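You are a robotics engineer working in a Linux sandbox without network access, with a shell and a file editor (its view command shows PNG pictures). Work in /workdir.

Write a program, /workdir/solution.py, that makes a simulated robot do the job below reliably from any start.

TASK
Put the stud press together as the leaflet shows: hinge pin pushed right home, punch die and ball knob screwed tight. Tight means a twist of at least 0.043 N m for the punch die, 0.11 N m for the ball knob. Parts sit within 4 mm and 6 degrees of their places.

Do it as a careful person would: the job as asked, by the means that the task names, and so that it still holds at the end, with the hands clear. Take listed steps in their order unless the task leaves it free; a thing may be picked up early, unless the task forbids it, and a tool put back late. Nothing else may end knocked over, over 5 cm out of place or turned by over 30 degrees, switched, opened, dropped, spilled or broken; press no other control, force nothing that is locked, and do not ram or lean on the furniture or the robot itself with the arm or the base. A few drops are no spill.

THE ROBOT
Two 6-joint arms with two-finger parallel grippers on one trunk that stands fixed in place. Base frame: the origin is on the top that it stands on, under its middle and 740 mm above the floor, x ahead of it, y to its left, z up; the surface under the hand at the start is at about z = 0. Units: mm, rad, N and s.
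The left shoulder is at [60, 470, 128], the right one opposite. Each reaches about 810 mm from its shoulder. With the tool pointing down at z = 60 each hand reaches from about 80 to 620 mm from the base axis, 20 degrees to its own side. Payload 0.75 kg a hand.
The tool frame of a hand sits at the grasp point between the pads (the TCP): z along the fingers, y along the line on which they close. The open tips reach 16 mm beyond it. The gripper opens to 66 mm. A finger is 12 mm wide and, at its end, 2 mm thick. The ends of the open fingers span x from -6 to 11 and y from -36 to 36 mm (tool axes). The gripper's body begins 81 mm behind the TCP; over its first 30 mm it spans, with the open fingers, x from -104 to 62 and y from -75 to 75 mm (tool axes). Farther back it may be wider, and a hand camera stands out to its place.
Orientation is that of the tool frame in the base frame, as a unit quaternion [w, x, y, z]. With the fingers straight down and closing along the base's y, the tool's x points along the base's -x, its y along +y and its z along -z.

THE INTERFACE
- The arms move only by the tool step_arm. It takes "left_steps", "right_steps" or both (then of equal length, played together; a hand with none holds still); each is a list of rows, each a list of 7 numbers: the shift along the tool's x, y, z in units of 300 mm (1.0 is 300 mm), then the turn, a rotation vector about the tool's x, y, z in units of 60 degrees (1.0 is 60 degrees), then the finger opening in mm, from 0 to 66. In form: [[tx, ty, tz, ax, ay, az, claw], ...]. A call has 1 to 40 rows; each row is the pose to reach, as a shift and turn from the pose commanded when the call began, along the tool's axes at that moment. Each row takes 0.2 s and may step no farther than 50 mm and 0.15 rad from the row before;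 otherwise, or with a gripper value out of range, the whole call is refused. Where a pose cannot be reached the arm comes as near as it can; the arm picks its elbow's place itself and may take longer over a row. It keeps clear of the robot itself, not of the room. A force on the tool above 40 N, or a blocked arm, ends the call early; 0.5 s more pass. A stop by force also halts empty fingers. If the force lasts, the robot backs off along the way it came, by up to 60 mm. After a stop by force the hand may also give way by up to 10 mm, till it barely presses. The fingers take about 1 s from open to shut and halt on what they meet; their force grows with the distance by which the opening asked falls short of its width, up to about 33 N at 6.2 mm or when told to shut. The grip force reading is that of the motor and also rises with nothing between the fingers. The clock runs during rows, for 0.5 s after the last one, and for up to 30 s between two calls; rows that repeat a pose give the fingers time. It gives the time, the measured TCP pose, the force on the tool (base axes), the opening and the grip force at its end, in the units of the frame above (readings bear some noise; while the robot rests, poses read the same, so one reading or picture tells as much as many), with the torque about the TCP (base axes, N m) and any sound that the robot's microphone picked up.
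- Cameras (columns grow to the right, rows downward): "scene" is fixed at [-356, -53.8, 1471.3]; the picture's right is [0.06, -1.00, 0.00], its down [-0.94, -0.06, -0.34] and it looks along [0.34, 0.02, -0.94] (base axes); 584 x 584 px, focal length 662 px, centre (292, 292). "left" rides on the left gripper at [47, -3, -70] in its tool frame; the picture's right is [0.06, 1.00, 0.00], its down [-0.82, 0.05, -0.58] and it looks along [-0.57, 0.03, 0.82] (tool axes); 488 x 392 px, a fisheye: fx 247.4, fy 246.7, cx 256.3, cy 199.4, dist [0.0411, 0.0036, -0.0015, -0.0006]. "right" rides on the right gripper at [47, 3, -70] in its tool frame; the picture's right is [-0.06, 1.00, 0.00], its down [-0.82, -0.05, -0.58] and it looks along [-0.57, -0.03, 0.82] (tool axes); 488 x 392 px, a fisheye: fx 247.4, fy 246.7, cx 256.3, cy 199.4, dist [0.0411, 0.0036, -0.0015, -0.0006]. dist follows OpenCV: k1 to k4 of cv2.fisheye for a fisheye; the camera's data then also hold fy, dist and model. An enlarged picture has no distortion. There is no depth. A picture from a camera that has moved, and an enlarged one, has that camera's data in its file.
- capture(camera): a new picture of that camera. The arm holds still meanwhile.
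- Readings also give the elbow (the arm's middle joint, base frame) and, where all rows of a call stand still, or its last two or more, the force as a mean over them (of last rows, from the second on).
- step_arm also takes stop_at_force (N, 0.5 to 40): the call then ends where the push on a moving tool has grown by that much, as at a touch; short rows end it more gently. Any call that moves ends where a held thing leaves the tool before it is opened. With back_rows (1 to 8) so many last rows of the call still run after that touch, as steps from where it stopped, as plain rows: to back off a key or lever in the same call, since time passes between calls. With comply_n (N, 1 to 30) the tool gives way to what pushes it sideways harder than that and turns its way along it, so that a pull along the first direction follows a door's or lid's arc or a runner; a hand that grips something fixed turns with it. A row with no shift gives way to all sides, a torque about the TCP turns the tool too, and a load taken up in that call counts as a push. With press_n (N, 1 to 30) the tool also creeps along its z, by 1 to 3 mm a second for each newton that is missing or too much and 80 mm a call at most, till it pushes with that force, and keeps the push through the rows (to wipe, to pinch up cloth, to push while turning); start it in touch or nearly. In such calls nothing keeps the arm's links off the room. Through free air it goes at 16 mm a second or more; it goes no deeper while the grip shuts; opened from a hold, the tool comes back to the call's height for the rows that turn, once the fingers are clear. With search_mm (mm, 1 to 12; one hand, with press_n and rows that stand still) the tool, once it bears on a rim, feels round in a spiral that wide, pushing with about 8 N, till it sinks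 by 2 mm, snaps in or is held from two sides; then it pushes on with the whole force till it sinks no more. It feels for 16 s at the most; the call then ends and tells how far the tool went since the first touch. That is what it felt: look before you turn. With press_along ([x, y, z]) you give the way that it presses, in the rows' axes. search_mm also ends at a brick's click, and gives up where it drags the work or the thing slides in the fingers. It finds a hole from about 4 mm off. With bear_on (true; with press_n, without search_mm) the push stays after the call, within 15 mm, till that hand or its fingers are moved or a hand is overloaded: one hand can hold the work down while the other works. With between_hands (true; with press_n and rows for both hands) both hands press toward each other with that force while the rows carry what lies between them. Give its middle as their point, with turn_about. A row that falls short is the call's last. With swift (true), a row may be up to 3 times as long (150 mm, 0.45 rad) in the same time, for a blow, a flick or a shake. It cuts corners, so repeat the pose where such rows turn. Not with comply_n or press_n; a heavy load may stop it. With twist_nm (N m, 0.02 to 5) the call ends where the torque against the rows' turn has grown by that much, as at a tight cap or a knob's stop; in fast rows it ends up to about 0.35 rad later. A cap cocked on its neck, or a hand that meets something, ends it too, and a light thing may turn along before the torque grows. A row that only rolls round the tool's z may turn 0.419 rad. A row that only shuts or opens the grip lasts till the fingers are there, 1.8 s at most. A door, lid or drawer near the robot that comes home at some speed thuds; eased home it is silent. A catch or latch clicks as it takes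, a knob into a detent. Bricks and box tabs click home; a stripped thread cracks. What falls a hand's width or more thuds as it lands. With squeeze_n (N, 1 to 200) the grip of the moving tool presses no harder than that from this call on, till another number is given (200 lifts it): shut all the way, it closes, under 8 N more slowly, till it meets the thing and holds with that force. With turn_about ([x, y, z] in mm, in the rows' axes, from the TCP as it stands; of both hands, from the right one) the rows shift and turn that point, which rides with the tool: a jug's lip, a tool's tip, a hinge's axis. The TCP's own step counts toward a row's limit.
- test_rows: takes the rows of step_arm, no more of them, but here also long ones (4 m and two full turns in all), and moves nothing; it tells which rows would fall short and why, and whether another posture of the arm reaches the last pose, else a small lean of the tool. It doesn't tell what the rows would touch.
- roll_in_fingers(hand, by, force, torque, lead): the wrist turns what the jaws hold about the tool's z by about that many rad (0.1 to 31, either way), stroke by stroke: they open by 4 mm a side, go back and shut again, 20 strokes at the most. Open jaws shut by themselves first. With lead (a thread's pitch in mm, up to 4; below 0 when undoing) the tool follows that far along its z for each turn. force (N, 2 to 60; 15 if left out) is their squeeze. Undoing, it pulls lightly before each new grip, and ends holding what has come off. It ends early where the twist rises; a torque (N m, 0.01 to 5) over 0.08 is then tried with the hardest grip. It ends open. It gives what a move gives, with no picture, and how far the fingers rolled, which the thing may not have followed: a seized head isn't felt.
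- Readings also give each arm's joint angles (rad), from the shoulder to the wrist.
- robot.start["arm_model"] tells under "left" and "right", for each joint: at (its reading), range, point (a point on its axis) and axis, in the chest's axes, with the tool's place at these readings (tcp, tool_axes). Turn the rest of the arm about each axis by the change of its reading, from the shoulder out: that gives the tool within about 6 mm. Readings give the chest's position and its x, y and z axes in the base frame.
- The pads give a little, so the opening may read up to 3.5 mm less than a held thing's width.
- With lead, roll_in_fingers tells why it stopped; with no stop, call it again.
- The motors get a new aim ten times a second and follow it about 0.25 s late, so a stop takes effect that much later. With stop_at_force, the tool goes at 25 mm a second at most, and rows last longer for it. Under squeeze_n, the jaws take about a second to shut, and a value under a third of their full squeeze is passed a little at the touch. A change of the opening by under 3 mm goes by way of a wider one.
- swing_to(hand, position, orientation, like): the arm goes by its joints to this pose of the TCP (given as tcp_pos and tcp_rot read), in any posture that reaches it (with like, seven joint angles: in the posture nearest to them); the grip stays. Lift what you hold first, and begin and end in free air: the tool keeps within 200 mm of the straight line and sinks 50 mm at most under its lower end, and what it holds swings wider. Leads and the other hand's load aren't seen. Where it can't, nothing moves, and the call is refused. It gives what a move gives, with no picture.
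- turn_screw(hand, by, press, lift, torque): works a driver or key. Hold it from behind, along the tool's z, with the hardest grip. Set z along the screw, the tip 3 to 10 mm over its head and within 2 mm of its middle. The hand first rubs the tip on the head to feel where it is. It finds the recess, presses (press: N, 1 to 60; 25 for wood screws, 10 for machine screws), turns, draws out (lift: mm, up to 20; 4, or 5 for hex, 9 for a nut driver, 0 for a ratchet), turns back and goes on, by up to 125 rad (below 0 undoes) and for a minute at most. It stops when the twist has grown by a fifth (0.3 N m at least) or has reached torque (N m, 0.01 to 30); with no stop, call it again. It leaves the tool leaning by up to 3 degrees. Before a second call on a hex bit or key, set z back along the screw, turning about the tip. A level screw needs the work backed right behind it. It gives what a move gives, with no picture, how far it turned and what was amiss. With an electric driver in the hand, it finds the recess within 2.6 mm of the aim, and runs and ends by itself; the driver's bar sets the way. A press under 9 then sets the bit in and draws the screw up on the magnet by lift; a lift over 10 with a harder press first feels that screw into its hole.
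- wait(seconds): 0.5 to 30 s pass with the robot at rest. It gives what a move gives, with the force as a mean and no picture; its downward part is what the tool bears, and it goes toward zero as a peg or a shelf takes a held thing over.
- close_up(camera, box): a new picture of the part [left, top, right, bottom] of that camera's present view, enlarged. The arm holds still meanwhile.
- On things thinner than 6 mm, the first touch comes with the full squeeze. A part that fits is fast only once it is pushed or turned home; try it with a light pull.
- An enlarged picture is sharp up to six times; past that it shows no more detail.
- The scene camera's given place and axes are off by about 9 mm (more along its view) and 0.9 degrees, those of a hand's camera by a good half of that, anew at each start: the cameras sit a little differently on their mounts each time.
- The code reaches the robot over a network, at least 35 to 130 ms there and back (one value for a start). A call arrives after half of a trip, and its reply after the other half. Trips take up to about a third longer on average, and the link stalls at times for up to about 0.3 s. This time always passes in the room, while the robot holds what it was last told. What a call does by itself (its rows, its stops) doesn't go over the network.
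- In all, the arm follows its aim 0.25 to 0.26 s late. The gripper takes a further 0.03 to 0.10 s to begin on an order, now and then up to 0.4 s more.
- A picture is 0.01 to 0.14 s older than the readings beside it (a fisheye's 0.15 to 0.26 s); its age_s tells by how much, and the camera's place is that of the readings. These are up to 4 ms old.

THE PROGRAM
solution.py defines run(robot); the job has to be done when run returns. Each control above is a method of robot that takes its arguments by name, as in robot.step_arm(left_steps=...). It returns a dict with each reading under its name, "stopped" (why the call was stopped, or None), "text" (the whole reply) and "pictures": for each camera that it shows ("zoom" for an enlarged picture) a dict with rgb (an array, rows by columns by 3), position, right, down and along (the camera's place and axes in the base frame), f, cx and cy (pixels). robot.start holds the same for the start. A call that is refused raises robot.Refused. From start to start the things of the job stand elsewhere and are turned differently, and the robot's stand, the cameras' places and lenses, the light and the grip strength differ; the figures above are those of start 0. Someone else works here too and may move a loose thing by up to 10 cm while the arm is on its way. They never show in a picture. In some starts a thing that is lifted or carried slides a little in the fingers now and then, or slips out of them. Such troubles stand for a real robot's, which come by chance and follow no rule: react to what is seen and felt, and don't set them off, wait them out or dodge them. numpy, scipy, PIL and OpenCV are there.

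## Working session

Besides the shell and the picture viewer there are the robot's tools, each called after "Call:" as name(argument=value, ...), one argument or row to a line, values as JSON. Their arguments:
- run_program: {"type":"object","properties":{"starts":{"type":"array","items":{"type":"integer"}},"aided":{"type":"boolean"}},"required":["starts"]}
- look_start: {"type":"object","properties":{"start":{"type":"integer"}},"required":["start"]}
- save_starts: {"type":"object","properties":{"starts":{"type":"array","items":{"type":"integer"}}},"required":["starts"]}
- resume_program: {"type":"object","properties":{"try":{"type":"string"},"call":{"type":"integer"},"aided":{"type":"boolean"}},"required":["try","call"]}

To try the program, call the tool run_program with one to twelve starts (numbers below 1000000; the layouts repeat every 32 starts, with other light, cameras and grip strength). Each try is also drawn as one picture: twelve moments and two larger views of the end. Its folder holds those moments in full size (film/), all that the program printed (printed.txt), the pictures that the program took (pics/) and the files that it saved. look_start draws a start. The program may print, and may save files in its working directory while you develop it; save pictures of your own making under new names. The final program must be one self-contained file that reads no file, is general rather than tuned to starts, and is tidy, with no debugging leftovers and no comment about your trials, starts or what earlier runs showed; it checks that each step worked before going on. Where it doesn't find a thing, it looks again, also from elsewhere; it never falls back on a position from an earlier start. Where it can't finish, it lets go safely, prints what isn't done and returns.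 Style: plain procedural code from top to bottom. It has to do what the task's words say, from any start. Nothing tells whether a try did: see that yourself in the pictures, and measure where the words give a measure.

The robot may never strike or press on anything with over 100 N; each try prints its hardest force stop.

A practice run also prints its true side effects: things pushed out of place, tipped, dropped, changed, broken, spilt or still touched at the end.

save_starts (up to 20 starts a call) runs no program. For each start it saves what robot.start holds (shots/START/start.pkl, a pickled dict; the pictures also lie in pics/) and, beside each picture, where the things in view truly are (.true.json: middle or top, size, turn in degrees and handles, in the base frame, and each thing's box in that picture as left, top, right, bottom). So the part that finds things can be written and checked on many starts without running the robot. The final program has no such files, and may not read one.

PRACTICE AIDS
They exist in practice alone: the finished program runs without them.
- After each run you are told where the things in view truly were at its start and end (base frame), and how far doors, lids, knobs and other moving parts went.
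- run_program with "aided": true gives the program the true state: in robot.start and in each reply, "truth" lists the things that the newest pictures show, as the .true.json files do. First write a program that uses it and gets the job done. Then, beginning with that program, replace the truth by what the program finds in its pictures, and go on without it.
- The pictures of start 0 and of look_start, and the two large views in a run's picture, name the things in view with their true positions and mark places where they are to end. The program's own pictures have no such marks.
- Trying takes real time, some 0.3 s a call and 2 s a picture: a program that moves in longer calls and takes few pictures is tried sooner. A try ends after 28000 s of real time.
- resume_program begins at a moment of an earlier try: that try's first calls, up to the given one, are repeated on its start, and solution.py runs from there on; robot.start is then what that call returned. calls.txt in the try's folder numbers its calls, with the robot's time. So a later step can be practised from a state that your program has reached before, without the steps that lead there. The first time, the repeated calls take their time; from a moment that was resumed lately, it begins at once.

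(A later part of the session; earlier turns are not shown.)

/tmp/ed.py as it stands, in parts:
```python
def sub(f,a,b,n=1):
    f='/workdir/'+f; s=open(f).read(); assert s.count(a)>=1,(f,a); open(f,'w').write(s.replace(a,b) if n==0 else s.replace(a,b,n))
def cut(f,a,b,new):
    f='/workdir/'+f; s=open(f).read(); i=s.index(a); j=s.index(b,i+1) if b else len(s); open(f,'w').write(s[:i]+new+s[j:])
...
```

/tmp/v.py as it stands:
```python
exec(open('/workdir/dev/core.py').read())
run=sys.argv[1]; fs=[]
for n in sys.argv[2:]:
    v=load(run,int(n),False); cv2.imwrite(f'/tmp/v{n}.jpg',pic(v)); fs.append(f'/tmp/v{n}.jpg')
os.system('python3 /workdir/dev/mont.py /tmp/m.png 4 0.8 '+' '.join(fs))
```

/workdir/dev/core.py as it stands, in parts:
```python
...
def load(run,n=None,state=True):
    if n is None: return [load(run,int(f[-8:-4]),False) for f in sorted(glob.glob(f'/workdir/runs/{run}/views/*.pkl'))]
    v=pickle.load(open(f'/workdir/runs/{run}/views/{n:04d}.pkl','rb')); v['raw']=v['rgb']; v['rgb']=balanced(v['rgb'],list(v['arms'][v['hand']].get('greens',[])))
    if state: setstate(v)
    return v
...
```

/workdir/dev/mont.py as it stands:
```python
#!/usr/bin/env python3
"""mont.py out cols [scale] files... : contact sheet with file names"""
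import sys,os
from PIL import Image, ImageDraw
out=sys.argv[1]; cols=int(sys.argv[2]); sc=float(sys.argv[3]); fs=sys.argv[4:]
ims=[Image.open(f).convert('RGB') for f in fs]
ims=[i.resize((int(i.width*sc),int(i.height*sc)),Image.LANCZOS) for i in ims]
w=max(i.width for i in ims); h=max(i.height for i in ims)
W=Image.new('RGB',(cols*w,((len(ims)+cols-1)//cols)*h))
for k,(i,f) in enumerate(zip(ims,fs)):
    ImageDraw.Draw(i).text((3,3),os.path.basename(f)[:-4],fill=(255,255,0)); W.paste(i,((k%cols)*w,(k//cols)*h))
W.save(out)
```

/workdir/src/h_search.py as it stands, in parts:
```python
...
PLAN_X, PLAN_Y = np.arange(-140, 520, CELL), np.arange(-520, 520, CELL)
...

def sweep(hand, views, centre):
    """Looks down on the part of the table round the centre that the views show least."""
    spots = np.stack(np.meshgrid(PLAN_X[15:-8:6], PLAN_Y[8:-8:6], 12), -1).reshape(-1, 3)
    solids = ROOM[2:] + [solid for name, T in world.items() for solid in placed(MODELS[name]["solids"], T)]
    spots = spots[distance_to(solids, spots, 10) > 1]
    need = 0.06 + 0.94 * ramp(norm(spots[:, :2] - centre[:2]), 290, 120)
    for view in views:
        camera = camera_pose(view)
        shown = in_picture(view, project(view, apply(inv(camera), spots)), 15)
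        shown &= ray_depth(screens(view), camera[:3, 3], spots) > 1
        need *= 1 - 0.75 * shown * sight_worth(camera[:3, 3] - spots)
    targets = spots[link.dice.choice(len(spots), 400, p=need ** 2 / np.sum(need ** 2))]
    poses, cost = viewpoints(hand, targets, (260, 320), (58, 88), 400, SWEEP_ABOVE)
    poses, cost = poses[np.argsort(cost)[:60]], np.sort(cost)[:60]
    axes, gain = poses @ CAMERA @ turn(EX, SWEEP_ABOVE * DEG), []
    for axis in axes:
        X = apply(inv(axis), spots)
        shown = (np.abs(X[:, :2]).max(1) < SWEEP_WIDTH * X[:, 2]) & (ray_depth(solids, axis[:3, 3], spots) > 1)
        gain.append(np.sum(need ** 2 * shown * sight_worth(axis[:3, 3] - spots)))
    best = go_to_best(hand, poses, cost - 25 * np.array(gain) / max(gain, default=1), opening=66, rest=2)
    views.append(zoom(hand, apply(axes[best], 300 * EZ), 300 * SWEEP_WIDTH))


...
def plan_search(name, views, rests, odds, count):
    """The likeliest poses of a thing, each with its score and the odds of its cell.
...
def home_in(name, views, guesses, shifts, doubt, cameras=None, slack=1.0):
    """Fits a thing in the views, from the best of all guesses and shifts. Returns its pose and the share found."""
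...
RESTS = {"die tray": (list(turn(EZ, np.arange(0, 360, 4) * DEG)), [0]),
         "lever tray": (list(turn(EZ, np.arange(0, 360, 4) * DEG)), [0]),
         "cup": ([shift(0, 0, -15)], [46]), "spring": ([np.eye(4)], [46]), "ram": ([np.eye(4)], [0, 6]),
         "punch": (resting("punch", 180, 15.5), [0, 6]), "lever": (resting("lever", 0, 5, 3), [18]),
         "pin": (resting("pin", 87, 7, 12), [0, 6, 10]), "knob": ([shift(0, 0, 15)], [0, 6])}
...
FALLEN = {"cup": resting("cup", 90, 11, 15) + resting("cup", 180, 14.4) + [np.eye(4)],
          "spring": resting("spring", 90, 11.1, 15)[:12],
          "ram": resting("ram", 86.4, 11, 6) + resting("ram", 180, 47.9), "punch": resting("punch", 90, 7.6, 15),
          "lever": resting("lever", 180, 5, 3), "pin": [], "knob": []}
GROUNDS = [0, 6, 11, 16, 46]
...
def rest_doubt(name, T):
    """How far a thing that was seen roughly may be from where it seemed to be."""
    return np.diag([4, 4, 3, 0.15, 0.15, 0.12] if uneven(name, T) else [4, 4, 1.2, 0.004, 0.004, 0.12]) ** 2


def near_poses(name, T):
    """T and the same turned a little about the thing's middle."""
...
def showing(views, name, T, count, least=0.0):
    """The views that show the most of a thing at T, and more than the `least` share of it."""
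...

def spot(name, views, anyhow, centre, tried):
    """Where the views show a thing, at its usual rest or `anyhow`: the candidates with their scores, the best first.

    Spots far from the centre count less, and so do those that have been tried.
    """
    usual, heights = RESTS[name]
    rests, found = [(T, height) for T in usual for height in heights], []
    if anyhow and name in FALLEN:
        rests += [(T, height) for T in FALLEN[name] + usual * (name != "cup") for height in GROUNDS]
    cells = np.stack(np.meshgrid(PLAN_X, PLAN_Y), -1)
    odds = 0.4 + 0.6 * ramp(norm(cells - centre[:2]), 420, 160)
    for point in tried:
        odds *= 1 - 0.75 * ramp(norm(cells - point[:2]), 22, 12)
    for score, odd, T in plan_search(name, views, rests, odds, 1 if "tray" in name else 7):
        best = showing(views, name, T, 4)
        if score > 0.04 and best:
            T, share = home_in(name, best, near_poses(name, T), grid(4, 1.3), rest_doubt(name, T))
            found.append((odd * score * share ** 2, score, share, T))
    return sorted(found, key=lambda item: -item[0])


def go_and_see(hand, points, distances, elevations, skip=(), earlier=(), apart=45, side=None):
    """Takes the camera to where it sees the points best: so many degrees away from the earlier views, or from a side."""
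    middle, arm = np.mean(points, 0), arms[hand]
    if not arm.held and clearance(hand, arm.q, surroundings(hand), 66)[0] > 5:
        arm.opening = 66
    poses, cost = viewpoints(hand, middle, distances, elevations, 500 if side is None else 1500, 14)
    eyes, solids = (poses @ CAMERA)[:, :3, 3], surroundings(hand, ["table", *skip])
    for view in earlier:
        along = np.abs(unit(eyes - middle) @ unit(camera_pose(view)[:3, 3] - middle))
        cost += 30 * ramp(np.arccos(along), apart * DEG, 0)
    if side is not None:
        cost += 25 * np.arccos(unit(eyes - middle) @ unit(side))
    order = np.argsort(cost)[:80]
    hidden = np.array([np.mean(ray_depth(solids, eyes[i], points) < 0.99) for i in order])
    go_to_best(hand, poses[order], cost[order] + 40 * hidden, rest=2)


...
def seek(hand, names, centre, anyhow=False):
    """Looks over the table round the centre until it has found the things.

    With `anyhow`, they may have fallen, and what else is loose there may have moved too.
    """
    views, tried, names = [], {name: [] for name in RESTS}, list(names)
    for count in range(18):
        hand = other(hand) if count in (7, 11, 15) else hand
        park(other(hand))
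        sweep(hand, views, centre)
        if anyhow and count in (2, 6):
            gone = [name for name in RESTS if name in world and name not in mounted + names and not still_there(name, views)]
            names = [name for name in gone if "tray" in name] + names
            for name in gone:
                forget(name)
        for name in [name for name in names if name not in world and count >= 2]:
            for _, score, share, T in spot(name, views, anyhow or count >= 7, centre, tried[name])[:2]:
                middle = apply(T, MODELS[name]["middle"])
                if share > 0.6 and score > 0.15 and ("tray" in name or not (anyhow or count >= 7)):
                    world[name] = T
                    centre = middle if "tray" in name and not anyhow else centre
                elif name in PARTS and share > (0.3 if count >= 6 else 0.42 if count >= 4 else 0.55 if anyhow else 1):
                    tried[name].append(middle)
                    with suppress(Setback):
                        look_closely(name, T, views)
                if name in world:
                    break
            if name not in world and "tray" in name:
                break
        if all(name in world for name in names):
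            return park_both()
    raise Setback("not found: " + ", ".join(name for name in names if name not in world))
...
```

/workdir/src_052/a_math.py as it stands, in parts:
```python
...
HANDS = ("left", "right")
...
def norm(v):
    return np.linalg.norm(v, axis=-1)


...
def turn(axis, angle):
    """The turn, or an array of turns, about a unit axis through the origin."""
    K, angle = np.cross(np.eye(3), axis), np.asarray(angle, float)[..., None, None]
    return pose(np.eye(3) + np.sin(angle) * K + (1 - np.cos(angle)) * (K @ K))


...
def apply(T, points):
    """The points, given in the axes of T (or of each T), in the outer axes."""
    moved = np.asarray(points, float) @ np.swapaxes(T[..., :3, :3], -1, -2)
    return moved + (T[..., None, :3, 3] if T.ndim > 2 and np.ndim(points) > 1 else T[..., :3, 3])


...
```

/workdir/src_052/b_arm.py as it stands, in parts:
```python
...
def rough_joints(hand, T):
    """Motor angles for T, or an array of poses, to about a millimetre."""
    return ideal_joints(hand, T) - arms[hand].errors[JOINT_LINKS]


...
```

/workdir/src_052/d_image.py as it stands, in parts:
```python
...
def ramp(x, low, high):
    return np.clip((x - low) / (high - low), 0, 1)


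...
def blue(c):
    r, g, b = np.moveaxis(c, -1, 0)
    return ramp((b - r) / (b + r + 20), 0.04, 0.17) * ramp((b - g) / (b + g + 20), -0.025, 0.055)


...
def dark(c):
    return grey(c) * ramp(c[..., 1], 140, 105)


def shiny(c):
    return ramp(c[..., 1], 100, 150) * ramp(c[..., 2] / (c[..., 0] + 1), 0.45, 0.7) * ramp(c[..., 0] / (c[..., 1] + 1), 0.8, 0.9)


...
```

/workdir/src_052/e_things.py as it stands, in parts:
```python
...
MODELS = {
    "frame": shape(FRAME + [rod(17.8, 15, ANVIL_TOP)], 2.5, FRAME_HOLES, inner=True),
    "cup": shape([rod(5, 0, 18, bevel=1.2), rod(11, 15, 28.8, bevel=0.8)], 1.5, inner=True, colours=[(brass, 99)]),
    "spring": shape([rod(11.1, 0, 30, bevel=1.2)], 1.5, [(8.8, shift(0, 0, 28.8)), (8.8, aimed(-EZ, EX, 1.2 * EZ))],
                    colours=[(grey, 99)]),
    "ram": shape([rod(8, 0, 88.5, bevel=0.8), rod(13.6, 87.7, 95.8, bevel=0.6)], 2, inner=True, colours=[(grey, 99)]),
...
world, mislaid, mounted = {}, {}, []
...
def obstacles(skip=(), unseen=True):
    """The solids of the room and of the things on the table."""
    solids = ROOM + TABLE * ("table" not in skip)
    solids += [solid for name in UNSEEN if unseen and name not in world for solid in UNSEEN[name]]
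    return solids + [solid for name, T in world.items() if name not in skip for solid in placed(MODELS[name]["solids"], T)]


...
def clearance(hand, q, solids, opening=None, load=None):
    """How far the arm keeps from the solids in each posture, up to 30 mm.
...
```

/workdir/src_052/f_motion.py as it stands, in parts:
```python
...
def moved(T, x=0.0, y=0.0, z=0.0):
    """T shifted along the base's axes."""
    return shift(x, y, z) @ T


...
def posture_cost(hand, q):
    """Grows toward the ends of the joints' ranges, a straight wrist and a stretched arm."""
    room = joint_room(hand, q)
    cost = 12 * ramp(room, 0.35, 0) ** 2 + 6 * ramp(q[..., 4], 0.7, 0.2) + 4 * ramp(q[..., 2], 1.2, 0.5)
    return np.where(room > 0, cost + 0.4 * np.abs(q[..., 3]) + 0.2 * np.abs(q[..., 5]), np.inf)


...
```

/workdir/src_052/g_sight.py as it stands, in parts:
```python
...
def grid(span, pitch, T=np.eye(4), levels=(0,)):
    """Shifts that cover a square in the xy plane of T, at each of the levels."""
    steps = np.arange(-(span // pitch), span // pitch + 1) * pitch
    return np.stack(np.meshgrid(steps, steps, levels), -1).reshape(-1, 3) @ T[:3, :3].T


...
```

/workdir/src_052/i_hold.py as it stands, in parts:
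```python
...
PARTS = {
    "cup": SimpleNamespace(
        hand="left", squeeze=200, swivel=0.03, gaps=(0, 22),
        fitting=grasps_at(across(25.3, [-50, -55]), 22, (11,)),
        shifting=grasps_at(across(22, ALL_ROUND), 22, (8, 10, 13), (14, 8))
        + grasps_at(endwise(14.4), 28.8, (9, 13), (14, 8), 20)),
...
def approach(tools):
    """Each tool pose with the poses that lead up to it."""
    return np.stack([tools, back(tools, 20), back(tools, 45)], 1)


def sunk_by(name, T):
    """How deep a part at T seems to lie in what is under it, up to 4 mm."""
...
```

```bash
cd /workdir && grep -n "dark\b\|shiny" src/*.py | grep -v "^src/d_image" ; python3 - <<'E'
exec(open('dev/ed.py').read())
sub('src/d_image.py','ramp(c[..., 1], 140, 105)','ramp(c[..., 1], 100, 68)')
sub('src/d_image.py','''    return ramp(c[..., 1], 100, 150) * ramp(c[..., 2] / (c[..., 0] + 1), 0.45, 0.7) * ramp(c[..., 0] / (c[..., 1] + 1), 0.8, 0.9)''',
'''    r, g, b = np.moveaxis(c, -1, 0)
    return ramp(g, 85, 125) * ramp(b / (r + 1), 0.5, 0.7) * ramp(r / (g + 1), 0.8, 0.9)''')
f='src/h_search.py'
cut(f,'def spot(','def go_and_see','''def round_about(point, near, far):
    """A plan that is 1 near the point and falls to 0 at the distance `far`."""
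    return ramp(norm(np.stack(np.meshgrid(PLAN_X, PLAN_Y), -1) - point[:2]), far, near)


def spot(name, views, anyhow, odds):
    """Where the views show a thing, at its usual rest or `anyhow`: the candidates with their scores, the best first.

    The `odds` of each spot that is tried are lowered, so that others get their turn.
    """
    usual, heights = RESTS[name]
    rests, found = [(T, height) for T in usual for height in heights], []
    if anyhow and name in FALLEN:
        rests += [(T, height) for T in FALLEN[name] + usual * (name != "cup") for height in GROUNDS]
    for score, odd, T in plan_search(name, views, rests, odds, 1 if "tray" in name else 7):
        best = showing(views, name, T, 4)
        odds *= 1 - 0.2 * (name in PARTS) * round_about(apply(T, MODELS[name]["middle"]), 10, 20)
        if score > 0.03 and best:
            T, share = home_in(name, best, near_poses(name, T), grid(4, 1.3), rest_doubt(name, T))
            found.append((odd * score * share ** 3, score, share, T))
    return sorted(found, key=lambda item: -item[0])


''')
sub(f,'''    views, tried, names = [], {name: [] for name in RESTS}, list(names)
''','''    views, names, odds = [], list(names), {name: 0.4 + 0.6 * round_about(centre, 160, 420) for name in RESTS}
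''')
sub(f,'''spot(name, views, anyhow or count >= 7, centre, tried[name])[:2]:''','''spot(name, views, anyhow or count >= 7, odds[name])[:2]:''')
sub(f,'''                    tried[name].append(middle)
''','''                    odds[name] *= 1 - 0.7 * round_about(middle, 12, 22)
''')
sub(f,'share > 0.6 and score > 0.15 and','share > 0.6 and score > (0.1 if name == "pin" else 0.15) and')
E
cat > /tmp/sp.py <<'E'
exec(open('/workdir/dev/core.py').read())
run,name,anyhow=sys.argv[1],sys.argv[2],int(sys.argv[3]); centre=np.array(eval(sys.argv[4]))
ns=[int(a) for a in sys.argv[5:]]
odds=0.4+0.6*round_about(centre,160,420)
for k in range(3,len(ns)+1):
    views=[load(run,n) for n in ns[:k]]; 
    if k==3 and not anyhow: load(run,ns[3])
    world.pop(name,None)
    t=time.time(); r=spot(name,views,anyhow,odds)
    print(k,[v['truth'][name]['centre'] for v in views if name in v['truth']][:1],[(round(float(s),2),round(sh,2),apply(T,MODELS[name]['middle']).round().tolist()) for _,s,sh,T in r[:3]],round(time.time()-t,1))
E
python3 /tmp/sp.py 052_start108 pin 0 "(150,230,0)" 35 37 39 41 43 49; grep -n "seek\|spot ('pin\|spot ('ram\|look_closely" runs/052_start110/log.txt | head -24 | cut -c1-150;  grep -n "seek\|spot ('cup" runs/052_start99/log.txt | head -12 | cut -c1-150; grep -n "seek\|spot ('ram" runs/052_start104/log.txt | head -12 | cut -c1-150
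```

```text
src/e_things.py:43:                 colours=[(shiny, 38), (dark, 99)]),
3 [[202.0, 157.0, 16.0]] [(0.06, np.float64(0.88), [202.0, 159.0, 18.0]), (0.08, np.float64(0.44), [165.0, 159.0, 17.0]), (0.07, np.float64(0.45), [162.0, 303.0, 29.0])] 6.1
4 [[202.0, 157.0, 16.0]] [(0.08, np.float64(0.44), [165.0, 159.0, 17.0]), (0.08, np.float64(0.39), [274.0, 275.0, 12.0]), (0.09, np.float64(0.36), [146.0, 307.0, 13.0])] 6.2
5 [[202.0, 157.0, 16.0]] [(0.08, np.float64(0.84), [202.0, 158.0, 17.0]), (0.05, np.float64(0.44), [367.0, 199.0, 5.0]), (0.08, np.float64(0.39), [274.0, 275.0, 12.0])] 6.9
6 [[202.0, 157.0, 16.0]] [(0.08, np.float64(0.84), [202.0, 158.0, 17.0]), (0.17, np.float64(0.44), [-51.0, 400.0, 17.0]), (0.1, np.float64(0.43), [-77.0, 409.0, 12.0])] 6.6
2:[34 94s] >> seek left ['die tray', 'cup', 'spring', 'ram', 'punch', 'pin'] [150, 230, 0]
16:[40 103s]  spot ('ram', [(0.1, 0.22, [123.0, 282.0, 54.0]), (0.12, 0.14, [25.0, 50.0, 48.0])])
23:[40 103s]  spot ('pin', [(0.1, 0.44, [64.0, 264.0, 9.0]), (0.08, 0.48, [84.0, 142.0, 17.0])])
28:[42 122s]  spot ('ram', [(0.18, 0.27, [261.0, 150.0, 53.0]), (0.12, 0.14, [25.0, 50.0, 48.0])])
33:[42 122s]  spot ('pin', [(0.12, 0.71, [157.0, 120.0, 13.0]), (0.1, 0.44, [64.0, 264.0, 9.0])])
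38:[44 135s]  spot ('ram', [(0.18, 0.27, [261.0, 150.0, 53.0]), (0.12, 0.14, [25.0, 50.0, 48.0])])
41:[44 135s]  spot ('pin', [(0.12, 0.71, [157.0, 120.0, 13.0]), (0.1, 0.37, [65.0, 260.0, 12.0])])
43:[48 153s]  look_closely ['pin', True, [[157.7, 117.8, 11.7], 'z', [-0.88, -0.47, -0.09], '', 'TRUE [159.0, 118.0, 11.0] in frame [-56.7, 80.7, 11.0
48:[50 158s]  spot ('ram', [(0.14, 0.48, [87.0, -69.0, 48.0]), (0.18, 0.27, [261.0, 150.0, 53.0])])
50:[54 165s]  look_closely ['ram', False, None]
55:[56 172s]  spot ('ram', [(0.14, 0.48, [87.0, -69.0, 48.0]), (0.18, 0.27, [261.0, 150.0, 53.0])])
56:[59 181s]  spot ('ram', [(0.34, 0.59, [251.0, 246.0, 13.0]), (0.35, 0.54, [251.0, 236.0, 16.0])])
58:[64 201s]  look_closely ['ram', True, [[253.0, 246.7, 13.1], 'z', [0.01, 1.0, 0.0], '', 'TRUE [165.0, 378.0, 48.0] in frame [-23.5, 338.7, 48.0] ya
59:[65 205s] >> seek right ['lever tray', 'lever', 'knob'] [130, -210, 0]
84:[112 330s]  look_closely ['cup', True, [[148.9, 245.7, 45.9], 'z', [-0.0, -0.0, 1.0], '', 'TRUE [150.0, 245.0, 46.0] in frame [-241.0, 123.2, 46.0]
100:[133 375s]  >> seek left ['cup'] [382.6, 326.7, 0.0]
118:[145 403s]   look_closely ['cup', False, None]
146:[155 434s]   look_closely ['cup', False, None]
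166:[167 484s]   look_closely ['cup', False, None]
168:[171 494s]   look_closely ['cup', False, None]
204:[190 617s]   !!! SETBACK not found: cup whole>locate>seek>_sb
211:[201 660s]  >> seek left ['cup'] [382.6, 326.7, 0.0]
229:[215 700s]   look_closely ['cup', False, None]
248:[223 732s]   look_closely ['cup', False, None]
2:[33 104s] >> seek left ['die tray', 'cup', 'spring', 'ram', 'punch', 'pin'] [150, 230, 0]
5:[39 112s]  spot ('cup', [(0.41, 0.89, [145.0, 261.0, 45.0]), (0.04, 0.65, [142.0, 191.0, 45.0])])
21:[40 129s] >> seek right ['lever tray', 'lever', 'knob'] [130, -210, 0]
92:[222 538s]  >> seek left ['cup'] [217.0, 113.0, 0.0]
106:[228 550s]   spot ('cup', [(0.24, 0.87, [166.0, 211.0, 45.0]), (0.15, 0.47, [102.0, 190.0, 30.0])])
113:[234 563s]   spot ('cup', [(0.29, 0.56, [173.0, 211.0, 46.0]), (0.15, 0.47, [102.0, 190.0, 30.0])])
118:[236 573s]   spot ('cup', [(0.29, 0.56, [173.0, 211.0, 46.0]), (0.15, 0.47, [102.0, 190.0, 30.0])])
122:[243 596s]   spot ('cup', [(0.29, 0.47, [173.0, 212.0, 46.0]), (0.14, 0.5, [99.0, 193.0, 20.0])])
136:[245 606s]   spot ('cup', [(0.29, 0.47, [173.0, 212.0, 46.0]), (0.14, 0.5, [99.0, 193.0, 20.0])])
138:[248 622s]   spot ('cup', [(0.29, 0.47, [173.0, 212.0, 46.0]), (0.14, 0.5, [99.0, 193.0, 20.0])])
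140:[250 633s]   spot ('cup', [(0.29, 0.47, [173.0, 212.0, 46.0]), (0.14, 0.5, [99.0, 193.0, 20.0])])
142:[252 645s]   spot ('cup', [(0.29, 0.47, [173.0, 212.0, 46.0]), (0.14, 0.5, [99.0, 193.0, 20.0])])
2:[37 96s] >> seek left ['die tray', 'cup', 'spring', 'ram', 'punch', 'pin'] [150, 230, 0]
13:[43 106s]  spot ('ram', [(0.44, 0.89, [128.0, 119.0, 51.0]), (0.09, 0.37, [132.0, 177.0, 53.0])])
26:[48 137s] >> seek right ['lever tray', 'lever', 'knob'] [130, -210, 0]
110:[172 421s]  >> seek left ['spring'] [281.8, 138.3, 0.0]
156:[216 505s]  >> seek left ['ram'] [112.7, 90.9, 0.0]
168:[222 516s]   spot ('ram', [(0.31, 0.45, [251.0, 181.0, 56.0]), (0.26, 0.47, [107.0, 142.0, 12.0])])
173:[224 527s]   spot ('ram', [(0.31, 0.45, [251.0, 181.0, 56.0]), (0.26, 0.47, [107.0, 142.0, 12.0])])
178:[226 540s]   spot ('ram', [(0.31, 0.45, [251.0, 181.0, 56.0]), (0.28, 0.43, [253.0, 214.0, 51.0])])
187:[236 565s]   spot ('ram', [(0.32, 0.43, [250.0, 181.0, 57.0]), (0.29, 0.43, [225.0, 142.0, 21.0])])
201:[242 588s]   spot ('ram', [(0.28, 0.51, [225.0, 143.0, 15.0]), (0.33, 0.45, [253.0, 184.0, 10.0])])
207:[249 618s]   spot ('ram', [(0.28, 0.51, [225.0, 143.0, 15.0]), (0.33, 0.45, [253.0, 184.0, 10.0])])
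209:[251 637s]   spot ('ram', [(0.28, 0.54, [253.0, 231.0, 12.0]), (0.33, 0.45, [253.0, 184.0, 10.0])])
```

```bash
cd /workdir && python3 - <<'E'
exec(open('dev/ed.py').read())
f='src/h_search.py'
sub(f,'''        best = showing(views, name, T, 4)
        odds *= 1 - 0.2 * (name in PARTS) * round_about(apply(T, MODELS[name]["middle"]), 10, 20)
        if score > 0.03 and best:
            T, share = home_in(name, best, near_poses(name, T), grid(4, 1.3), rest_doubt(name, T))
            found.append((odd * score * share ** 3, score, share, T))
''','''        best, share, middle = showing(views, name, T, 4), 0, apply(T, MODELS[name]["middle"])
        if score > 0.03 and best:
            T, share = home_in(name, best, near_poses(name, T), grid(4, 1.3), rest_doubt(name, T))
            found.append((odd * score * share ** 3, score, share, T))
        if share < 0.55 and name in PARTS:
            odds *= 1 - 0.2 * round_about(middle, 10, 20)
''')
sub(f,'The `odds` of each spot that is tried are lowered','The `odds` of the spots that fit badly are lowered')
sub(f,'share > (0.3 if count >= 6 else 0.42 if count >= 4 else 0.55 if anyhow else 1):','share > (0.3 if count >= 6 else 0.45 if count >= 4 else 0.6):')
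E
ls runs/052_start110/views | sed -n 8,30p | tr '\n' ' '; python3 /tmp/v.py 052_start110 36 38 40 42 44 50 56 59;  python3 /tmp/sp.py 052_start110 ram 0 "(150,230,0)" 36 38 40 42 44 50 56 59
```

```text
0016.pkl 0019.pkl 0021.pkl 0023.pkl 0026.pkl 0028.pkl 0030.pkl 0033.pkl 0036.pkl 0038.pkl 0040.pkl 0042.pkl 0044.pkl 0046.pkl 0048.pkl 0050.pkl 0052.pkl 0054.pkl 0056.pkl 0059.pkl 0062.pkl 0064.pkl 0067.pkl 3 [[165.0, 378.0, 48.0]] [(0.1, np.float64(0.43), [217.0, 116.0, 53.0]), (0.1, np.float64(0.21), [123.0, 282.0, 54.0]), (0.12, np.float64(0.14), [25.0, 50.0, 48.0])] 2.8
4 [[165.0, 378.0, 48.0]] [(0.19, np.float64(0.28), [261.0, 150.0, 53.0]), (0.1, np.float64(0.21), [123.0, 282.0, 54.0]), (0.12, np.float64(0.14), [25.0, 50.0, 48.0])] 3.1
5 [[165.0, 378.0, 48.0]] [(0.19, np.float64(0.28), [261.0, 150.0, 53.0]), (0.09, np.float64(0.18), [68.0, 239.0, 55.0]), (0.12, np.float64(0.11), [2.0, 347.0, 54.0])] 3.5
6 [[165.0, 378.0, 48.0]] [(0.14, np.float64(0.45), [87.0, -69.0, 48.0]), (0.19, np.float64(0.28), [261.0, 150.0, 53.0]), (0.07, np.float64(0.28), [124.0, 253.0, 54.0])] 3.8
7 [[165.0, 378.0, 48.0]] [(0.07, np.float64(0.81), [165.0, 379.0, 51.0]), (0.14, np.float64(0.45), [87.0, -69.0, 48.0]), (0.19, np.float64(0.28), [261.0, 150.0, 53.0])] 4.3
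8 [[165.0, 378.0, 48.0]] [(0.07, np.float64(0.81), [165.0, 379.0, 51.0]), (0.19, np.float64(0.28), [261.0, 150.0, 53.0]), (0.09, np.float64(0.18), [68.0, 239.0, 55.0])] 4.7
```

View /tmp/m.png

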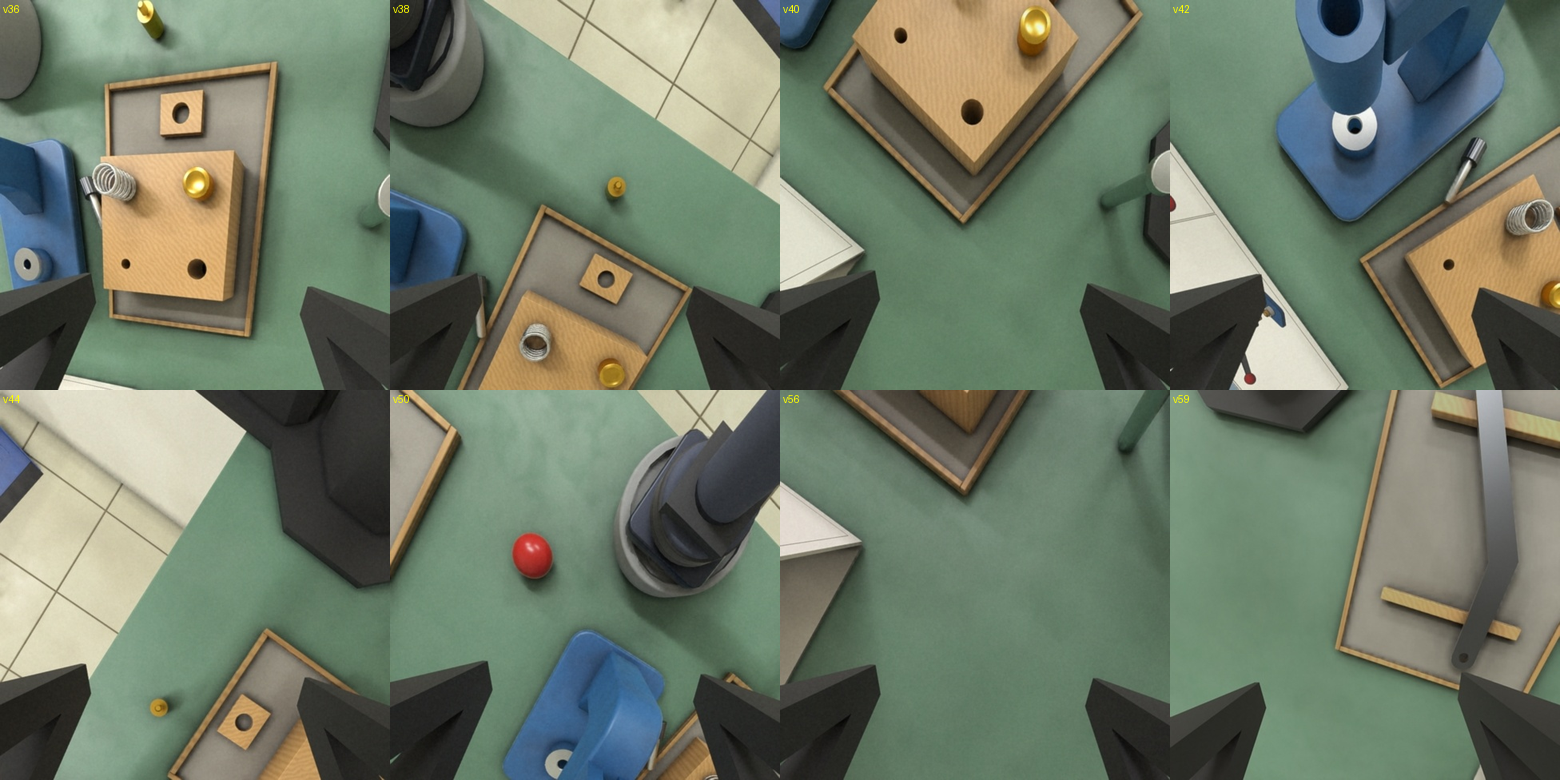

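```bash
cd /workdir && python3 - <<'E'
exec(open('dev/ed.py').read())
f='src/h_search.py'
sub(f,'''def sweep(hand, views, centre):
    """Looks down on the part of the table round the centre that the views show least."""
    spots = np.stack(np.meshgrid(PLAN_X[15:-8:6], PLAN_Y[8:-8:6], 12), -1).reshape(-1, 3)
''','''def sweep(hand, views, centre, heights):
    """Looks down on the part of the table round the centre that the views show least, at those heights."""
    spots = np.stack(np.meshgrid(PLAN_X[15:-8:6], PLAN_Y[8:-8:6], heights), -1).reshape(-1, 3)
''')
sub(f,'''        sweep(hand, views, centre)
''','''        sweep(hand, views, centre, [12] + [90] * (count > 2 and "ram" in names and "ram" not in world))
''')
E
grep -n "sweep" dev/*.py | head -5; grep -n "lever" runs/052_start111/log.txt | grep -v "fit lever" | sed -n 1,60p | cut -c1-220
```

```text
dev/core.py:27:        if len(w)>3 and w[3]=='sweep': out.setdefault(w[2],[]).append(V[int(w[0][1:])])
27:[41 137s] >> seek right ['lever tray', 'lever', 'knob'] [130, -210, 0]
28:[47 146s]  spot ('lever tray', [(0.59, 0.73, [145.0, -234.0, 8.0])])
29:[47 146s]  spot ('lever', [(0.45, 0.83, [161.0, -239.0, 24.0]), (0.23, 0.31, [160.0, -216.0, 24.0])])
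92:[140 345s]   still_there ['lever tray', True]
96:[140 345s]   still_there ['lever', True]
136:[188 451s]   still_there ['lever tray', True]
140:[188 451s]   still_there ['lever', True]
193:[246 564s]   still_there ['lever tray', True]
195:[246 564s]   still_there ['lever', True]
246:[305 674s]   still_there ['lever tray', True]
247:[305 674s]   still_there ['lever', True]
269:[334 748s]   still_there ['lever tray', True]
271:[334 748s]   still_there ['lever', True]
288:[342 784s]   still_there ['lever tray', True]
290:[342 784s]   still_there ['lever', True]
371:[503 1212s] >> locate lever
373:[508 1225s]  look_closely ['lever', True, [[162.2, -238.7, 24.1], 'z', [0.0, 0.0, 1.0], '', 'TRUE [165.0, -240.0, 23.0] in frame [134.5, -178.4, 23.0] yaw -70.0 tilt 90']]
374:[508 1225s] >> fit_lever
383:[523 1258s]    still_there ['lever tray', True]
384:[523 1258s]    still_there ['lever', True]
395:[528 1274s]  choose_grasp ['lever', 1.2, [0.0, 36, 'tool z', [-0.0, -0.0, -1.0]]]
396:[528 1274s]  >> take right lever
399:[541 1290s]  >> slot_lever right
401:[541 1290s]    CHAOS drop lever
403:[542 1293s]    !!! SETBACK the lever slipped out of the right hand whole>flip_first>fit_lever>slot_lever>bring>go_to_best>drive>send>send>_sb
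406:[547 1302s] >> locate lever
407:[547 1302s]  >> seek right ['lever'] [278.3, -186.6, 0.0]
410:[554 1315s]   still_there ['lever tray', True]
413:[554 1315s]   spot ('lever', [(0.43, 0.82, [165.0, -241.0, 25.0]), (0.22, 0.41, [141.0, -212.0, 24.0])])
415:[558 1337s]   look_closely ['lever', True, [[164.9, -240.3, 24.4], 'z', [0.0, 0.0, 1.0], '', 'TRUE [168.0, -243.0, 23.0] in frame [138.7, -178.0, 23.0] yaw -70.0 tilt 90']]
416:[559 1341s] >> fit_lever
421:[563 1347s]  choose_grasp ['lever', 1.1, [0.0, 36, 'tool z', [-0.0, -0.0, -1.0]]]
422:[564 1351s]  >> take right lever
425:[575 1365s]  >> slot_lever right
428:[576 1368s]    !!! SETBACK the lever slipped out of the right hand whole>flip_first>fit_lever>slot_lever>bring>go_to_best>drive>send>send>_sb
431:[581 1377s] >> locate lever
432:[581 1377s]  >> seek right ['lever'] [302.0, -139.4, 0.0]
434:[588 1394s]   still_there ['lever tray', True]
442:[588 1394s]   spot ('lever', [(0.38, 0.43, [218.0, -247.0, 24.0]), (0.35, 0.25, [204.0, -226.0, 22.0])])
443:[590 1412s]   spot ('lever', [(0.43, 0.45, [218.0, -247.0, 25.0]), (0.31, 0.36, [245.0, -222.0, 22.0])])
444:[592 1432s]   spot ('lever', [(0.43, 0.44, [218.0, -246.0, 24.0]), (0.32, 0.36, [245.0, -222.0, 22.0])])
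446:[596 1458s]   look_closely ['lever', False, None]
447:[598 1466s]   spot ('lever', [(0.43, 0.44, [218.0, -246.0, 24.0]), (0.32, 0.36, [245.0, -222.0, 22.0])])
449:[601 1497s]   still_there ['lever tray', True]
454:[601 1497s]   spot ('lever', [(0.43, 0.44, [218.0, -246.0, 24.0]), (0.32, 0.36, [245.0, -222.0, 22.0])])
456:[605 1524s]   look_closely ['lever', False, None]
457:[608 1532s]   spot ('lever', [(0.43, 0.44, [218.0, -246.0, 24.0]), (0.32, 0.36, [245.0, -222.0, 22.0])])
458:[610 1558s]   spot ('lever', [(0.43, 0.44, [218.0, -246.0, 24.0]), (0.32, 0.36, [245.0, -222.0, 22.0])])
459:[612 1588s]   spot ('lever', [(0.43, 0.44, [218.0, -246.0, 24.0]), (0.32, 0.36, [245.0, -222.0, 22.0])])
461:[617 1624s]   look_closely ['lever', False, None]
463:[621 1632s]   look_closely ['lever', False, None]
464:[624 1641s]   spot ('lever', [(0.44, 0.41, [217.0, -246.0, 24.0]), (0.23, 0.31, [151.0, -270.0, 9.0])])
466:[629 1675s]   look_closely ['lever', False, None]
467:[631 1681s]   spot ('lever', [(0.44, 0.41, [217.0, -246.0, 24.0]), (0.25, 0.31, [151.0, -270.0, 9.0])])
469:[635 1710s]   look_closely ['lever', False, None]
470:[637 1716s]   spot ('lever', [(0.44, 0.41, [217.0, -246.0, 24.0]), (0.25, 0.31, [151.0, -270.0, 9.0])])
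471:[639 1743s]   spot ('lever', [(0.46, 0.44, [218.0, -244.0, 22.0]), (0.4, 0.25, [201.0, -229.0, 23.0])])
472:[641 1777s]   spot ('lever', [(0.45, 0.44, [218.0, -244.0, 22.0]), (0.33, 0.34, [243.0, -222.0, 21.0])])
473:[644 1812s]   spot ('lever', [(0.46, 0.44, [218.0, -244.0, 22.0]), (0.4, 0.25, [201.0, -229.0, 23.0])])
474:[646 1840s]   spot ('lever', [(0.46, 0.44, [218.0, -244.0, 22.0]), (0.4, 0.25, [201.0, -229.0, 23.0])])
```

```bash
cd /workdir && grep -n "lever" runs/052_start111/log.txt | sed -n '/^47[0-9]/,$p' | grep -v "still_there" | sed -n 1,50p | cut -c1-220; ls runs/052_start111/fits | grep lever | tail -32 | tr '\n' ' '; python3 dev/mont.py /tmp/m.png 4 0.8 $(ls runs/052_start111/fits/*_lever.jpg | awk -F/ '$4>"0593"' | awk 'NR%4==1' | head -12)
```

```text
470:[637 1716s]   spot ('lever', [(0.44, 0.41, [217.0, -246.0, 24.0]), (0.25, 0.31, [151.0, -270.0, 9.0])])
471:[639 1743s]   spot ('lever', [(0.46, 0.44, [218.0, -244.0, 22.0]), (0.4, 0.25, [201.0, -229.0, 23.0])])
472:[641 1777s]   spot ('lever', [(0.45, 0.44, [218.0, -244.0, 22.0]), (0.33, 0.34, [243.0, -222.0, 21.0])])
473:[644 1812s]   spot ('lever', [(0.46, 0.44, [218.0, -244.0, 22.0]), (0.4, 0.25, [201.0, -229.0, 23.0])])
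474:[646 1840s]   spot ('lever', [(0.46, 0.44, [218.0, -244.0, 22.0]), (0.4, 0.25, [201.0, -229.0, 23.0])])
475:[648 1869s]   spot ('lever', [(0.46, 0.44, [218.0, -244.0, 22.0]), (0.4, 0.25, [201.0, -229.0, 23.0])])
476:[648 1869s]   !!! SETBACK not found: lever whole>locate>seek>_sb
479:[653 1904s] >> locate lever
480:[653 1904s]  >> seek right ['lever'] [302.0, -139.4, 0.0]
485:[660 1920s]        fit lever [656, 660] 0.56 moved [1.3, -2.3, 1.6, 6.5, 4.8, -0.8]
486:[660 1920s]        fit lever [656, 660] 0.36 moved [5.4, 5.1, 0.1, 0.1, 0.1, -1.1]
487:[660 1920s]        fit lever [656, 660] 0.45 moved [3.2, 7.1, -1.9, 2.7, -3.0, -2.4]
488:[660 1920s]   spot ('lever', [(0.4, 0.56, [218.0, -243.0, 16.0]), (0.32, 0.45, [250.0, -219.0, 26.0])])
489:[664 1942s]        fit lever [662, 664] 0.82 moved [-2.1, 2.4, 1.2, 14.8, 12.7, 0.5]
490:[664 1942s]   look_closely ['lever', True, [[216.2, -240.7, 17.1], 'z', [0.3, -0.36, 0.88], '', 'TRUE [220.0, -243.0, 16.0] in frame [171.4, -137.6, 16.0] yaw 129.0 tilt 97']]
491:[665 1948s] >> fit_lever
496:[669 1954s]  choose_grasp ['lever', inf, '']
497:[669 1954s]  >> restage lever
498:[669 1954s]  >> make_room lever
499:[669 1954s]   >> restage lever [] -3
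500:[669 1954s]   !!! SETBACK there is no way to take the lever whole>flip_first>fit_lever>fetch>stage>make_room>_sb
503:[674 1968s] >> locate lever
504:[679 1978s]       fit lever [677, 679] 0.86 moved [-0.2, -0.1, 0.3, 0.0, 0.0, -0.0]
505:[679 1978s]  look_closely ['lever', True, [[216.0, -240.9, 17.4], 'z', [0.3, -0.36, 0.88], '', 'TRUE [220.0, -243.0, 16.0] in frame [171.4, -137.6, 16.0] yaw 129.0 tilt 97']]
506:[679 1978s] >> fit_lever
511:[684 1988s]  choose_grasp ['lever', inf, '']
512:[684 1988s]  >> restage lever
513:[684 1988s]  >> make_room lever
514:[684 1988s]   >> restage lever [] -3
515:[684 1988s]   !!! SETBACK there is no way to take the lever whole>flip_first>fit_lever>fetch>stage>make_room>_sb
518:[689 2002s] >> locate lever
519:[694 2014s]       fit lever [692, 694] 0.81 moved [0.2, 0.6, 0.1, 0.1, 0.1, 0.1]
520:[694 2014s]  look_closely ['lever', True, [[216.2, -240.4, 17.4], 'z', [0.3, -0.36, 0.88], '', 'TRUE [220.0, -243.0, 16.0] in frame [171.4, -137.6, 16.0] yaw 129.0 tilt 97']]
521:[694 2014s] >> fit_lever
526:[699 2026s]  choose_grasp ['lever', inf, '']
527:[699 2026s]  >> restage lever
528:[699 2026s]  >> make_room lever
529:[699 2026s]   >> restage lever [] -3
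530:[699 2026s]   !!! SETBACK there is no way to take the lever whole>flip_first>fit_lever>fetch>stage>make_room>_sb
533:[704 2039s] >> locate lever
534:[709 2048s]       fit lever [707, 709] 0.86 moved [0.4, -1.0, 0.2, 0.1, 0.0, -0.1]
535:[709 2048s]  look_closely ['lever', True, [[216.4, -241.2, 17.6], 'z', [0.3, -0.36, 0.88], '', 'TRUE [220.0, -243.0, 16.0] in frame [171.4, -137.6, 16.0] yaw 129.0 tilt 97']]
536:[709 2048s] >> fit_lever
541:[714 2058s]  choose_grasp ['lever', inf, '']
542:[714 2058s]  >> restage lever
543:[714 2058s]  >> make_room lever
544:[714 2058s]   >> restage lever [] -3
545:[714 2058s]   !!! SETBACK there is no way to take the lever whole>flip_first>fit_lever>fetch>stage>make_room>_sb
548:[719 2072s] >> locate lever
549:[724 2082s]       fit lever [722, 724] 0.88 moved [-0.4, 0.3, -0.1, -0.1, 0.0, 0.1]
0594_lever.jpg 0596_lever.jpg 0603_lever.jpg 0605_lever.jpg 0615_lever.jpg 0617_lever.jpg 0619_lever.jpg 0621_lever.jpg 0627_lever.jpg 0629_lever.jpg 0633_lever.jpg 0635_lever.jpg 0656_lever.jpg 0660_lever.jpg 0662_lever.jpg 0664_lever.jpg 0677_lever.jpg 0679_lever.jpg 0692_lever.jpg 0694_lever.jpg 0707_lever.jpg 0709_lever.jpg 0722_lever.jpg 0724_lever.jpg 0737_lever.jpg 0739_lever.jpg 0752_lever.jpg 0754_lever.jpg 0767_lever.jpg 0769_lever.jpg 0782_lever.jpg 0784_lever.jpg 
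```

View /tmp/m.png

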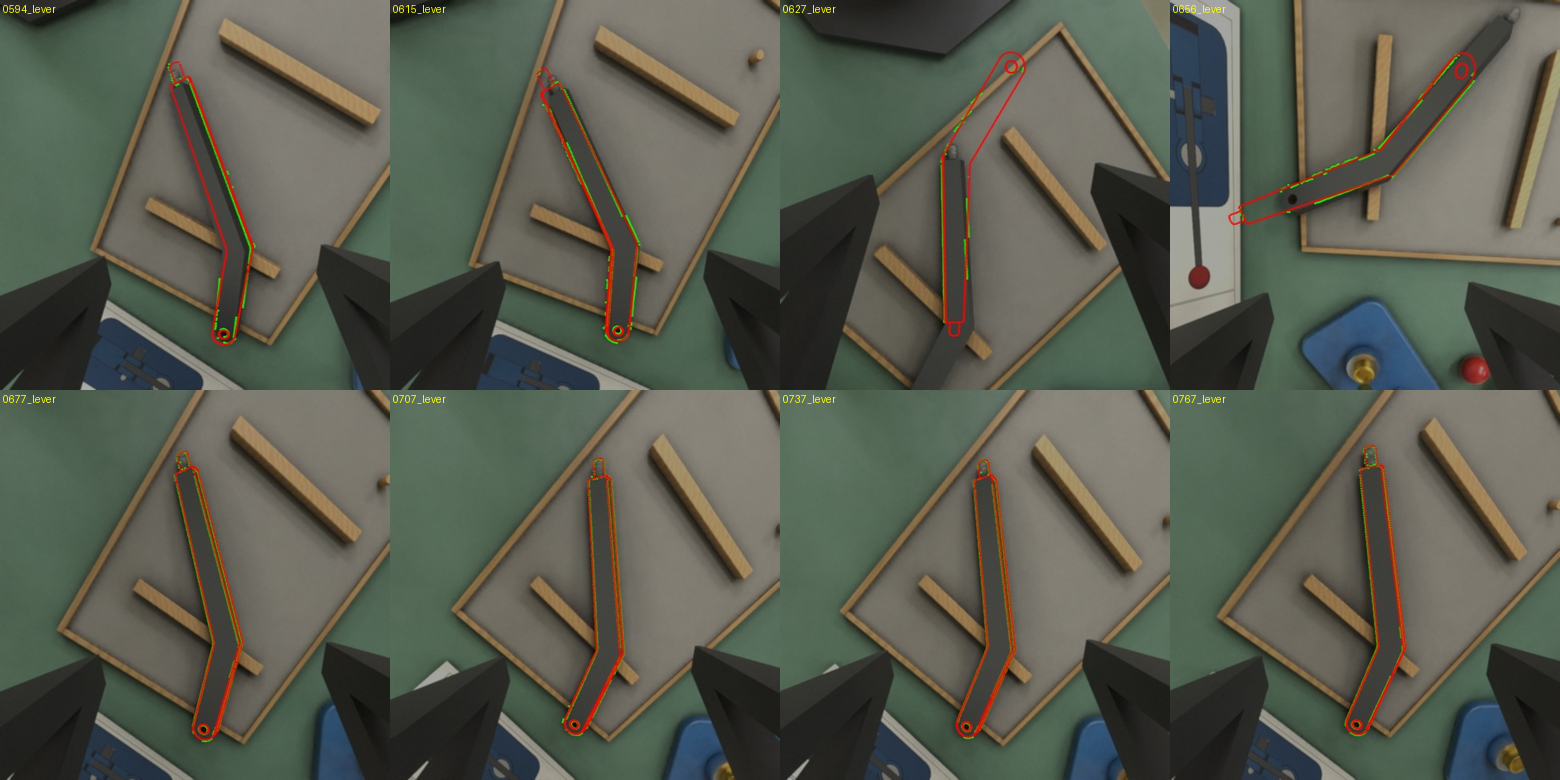

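```bash
cd /workdir && grep -n "grasp.pose\|way.pose\|\.pose" src/*.py | cut -c1-170; cat dev/mc.py; python3 - <<'E'
exec(open('/workdir/dev/core.py').read())
v=load('052_start111',692); T=world['lever']; print(T.round(2), sunk_by('lever',T))
for hand in HANDS:
  for g in PARTS['lever'].fitting:
    tools=moved(T@g.pose,z=sunk_by('lever',T))[None]; q=rough_joints(hand,approach(tools))
    if tools[0,2,2]<0: print(hand,g.price,tools[0,:3,2].round(2),tools[0,:3,0].round(2),posture_cost(hand,q).round(1),clearance(hand,q[0],obstacles(['lever']),g.opening).round(1))
E
```

```text
src/i_hold.py:111:    tools = T @ spins_of(name) @ grasp.pose
src/i_hold.py:126:    return name == "lever" and grasp.pose[2, 2] > 0
src/i_hold.py:135:            cost += rate_place(part.hand, name, inv(grasp.pose), grasp.width, part.gaps)[1].min()
src/k_fetch.py:142:                cost += rate_stations(hand, name, inv(grasp.pose), grasp.opening, places, prices)[1].min()
src/k_fetch.py:189:    costs = np.array([rate_poses(taker, approach(poses @ grasp.pose), obstacles(), grasp.opening) for grasp in grasps])
src/k_fetch.py:194:    tool = world["lever"] @ grasp.pose
src/k_fetch.py:207:    grasp = min(grasps, key=lambda way: rate_place("right", "lever", inv(way.pose), way.width, (0, 28))[1].min())
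# mc.py run name region count : share of fallen poses that can be taken
exec(open('/workdir/dev/core.py').read())
def fallen(name,region,rng):
    sol=obstacles([name],False); E=MODELS[name]['edges']
    while True:
        if region=='frame': p=apply(world['frame'],(rng.uniform(-150,100),rng.uniform(-100,100),0))
        elif region=='foot': p=apply(world['frame'],(rng.uniform(-120,52),rng.uniform(-50,50),0))
        elif region=='die': p=apply(world['die tray'],(rng.uniform(-130,130),rng.uniform(-100,100),0))
        else: p=np.array([rng.uniform(0,400),rng.uniform(-400,400),0])
        rests=FALLEN[name][:-1] if name in('cup','ram') else FALLEN[name] or RESTS[name][0]
        if name=='lever': rests=rests+RESTS[name][0]
        R=rests[rng.integers(len(rests))]
        for h in (0,6,15.4,46):
            T=moved(R,p[0],p[1],h); d=distance_to(sol,apply(T,E[:,:3]),20)-E[:,12]
            if d.min()>-2 and np.sum(d<1.5)>3 and distance_to(sol,[np.array([p[0],p[1],h])][0][None],20)[0]<1: return T
def takeable(name,T):
    for g in PARTS[name].shifting:
        for h in HANDS:
            if np.isfinite(rate_grasp(h,name,T,g)[0]): return True
    return False
if __name__=='__main__':
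    run,region,count=sys.argv[1],sys.argv[3],int(sys.argv[4])
    for name in sys.argv[2].split(','):
        prev={'cup':'frame','spring':'cup','ram':'spring','punch':'ram','lever':'punch','pin':'punch','knob':'pin'}[name]
        setcp(run,prev); world.pop(name,None); rng=np.random.default_rng(1); bad=[]; t=time.time()
        for k in range(count):
            T=fallen(name,region,rng)
            if not takeable(name,T):
                X=inv(world['frame' if region!='die' else 'die tray'])@T; bad.append((*apply(X,MODELS[name]['middle']).round().astype(int).tolist(),round(float(azimuth(X[:3,2]))/DEG)))
        print(name,region,len(bad),'/',count,'bad',bad[:14],round(time.time()-t),flush=True)
[[  -0.9     0.33    0.3   289.74]
 [  -0.43   -0.83   -0.36 -175.96]
 [   0.13   -0.45    0.88   19.03]
 [   0.      0.      0.      1.  ]] 0.0
left 0.0 [-0.3   0.36 -0.88] [-0.61 -0.78 -0.11] [[inf inf inf]] [-37.7 -38.  -41.1]
left 15.0 [-0.3   0.36 -0.88] [-0.61 -0.78 -0.11] [[inf inf inf]] [-37.4 -38.3 -41.5]
left 35.0 [-0.3   0.36 -0.88] [-0.61 -0.78 -0.11] [[inf inf inf]] [-37.  -38.9 -42. ]
left 0.0 [-0.3   0.36 -0.88] [0.61 0.78 0.11] [[inf inf inf]] [-37.7 -38.  -41.1]
left 15.0 [-0.3   0.36 -0.88] [0.61 0.78 0.11] [[inf inf inf]] [-37.4 -38.3 -41.5]
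left 35.0 [-0.3   0.36 -0.88] [0.61 0.78 0.11] [[inf inf inf]] [-37.  -38.9 -42. ]
right 0.0 [-0.3   0.36 -0.88] [-0.61 -0.78 -0.11] [[0.4 0.4 0.3]] [-5.1  7.4 29.5]
right 15.0 [-0.3   0.36 -0.88] [-0.61 -0.78 -0.11] [[0.4 0.4 0.3]] [-3.3 10.  30. ]
right 35.0 [-0.3   0.36 -0.88] [-0.61 -0.78 -0.11] [[0.4 0.4 0.3]] [-3.2 13.6 30. ]
right 0.0 [-0.3   0.36 -0.88] [0.61 0.78 0.11] [[0.8 0.7 0.7]] [-5.7  7.9 30. ]
right 15.0 [-0.3   0.36 -0.88] [0.61 0.78 0.11] [[0.8 0.7 0.7]] [-6.2 10.6 30. ]
right 35.0 [-0.3   0.36 -0.88] [0.61 0.78 0.11] [[0.7 0.7 0.7]] [-3.1 14.1 30. ]
```

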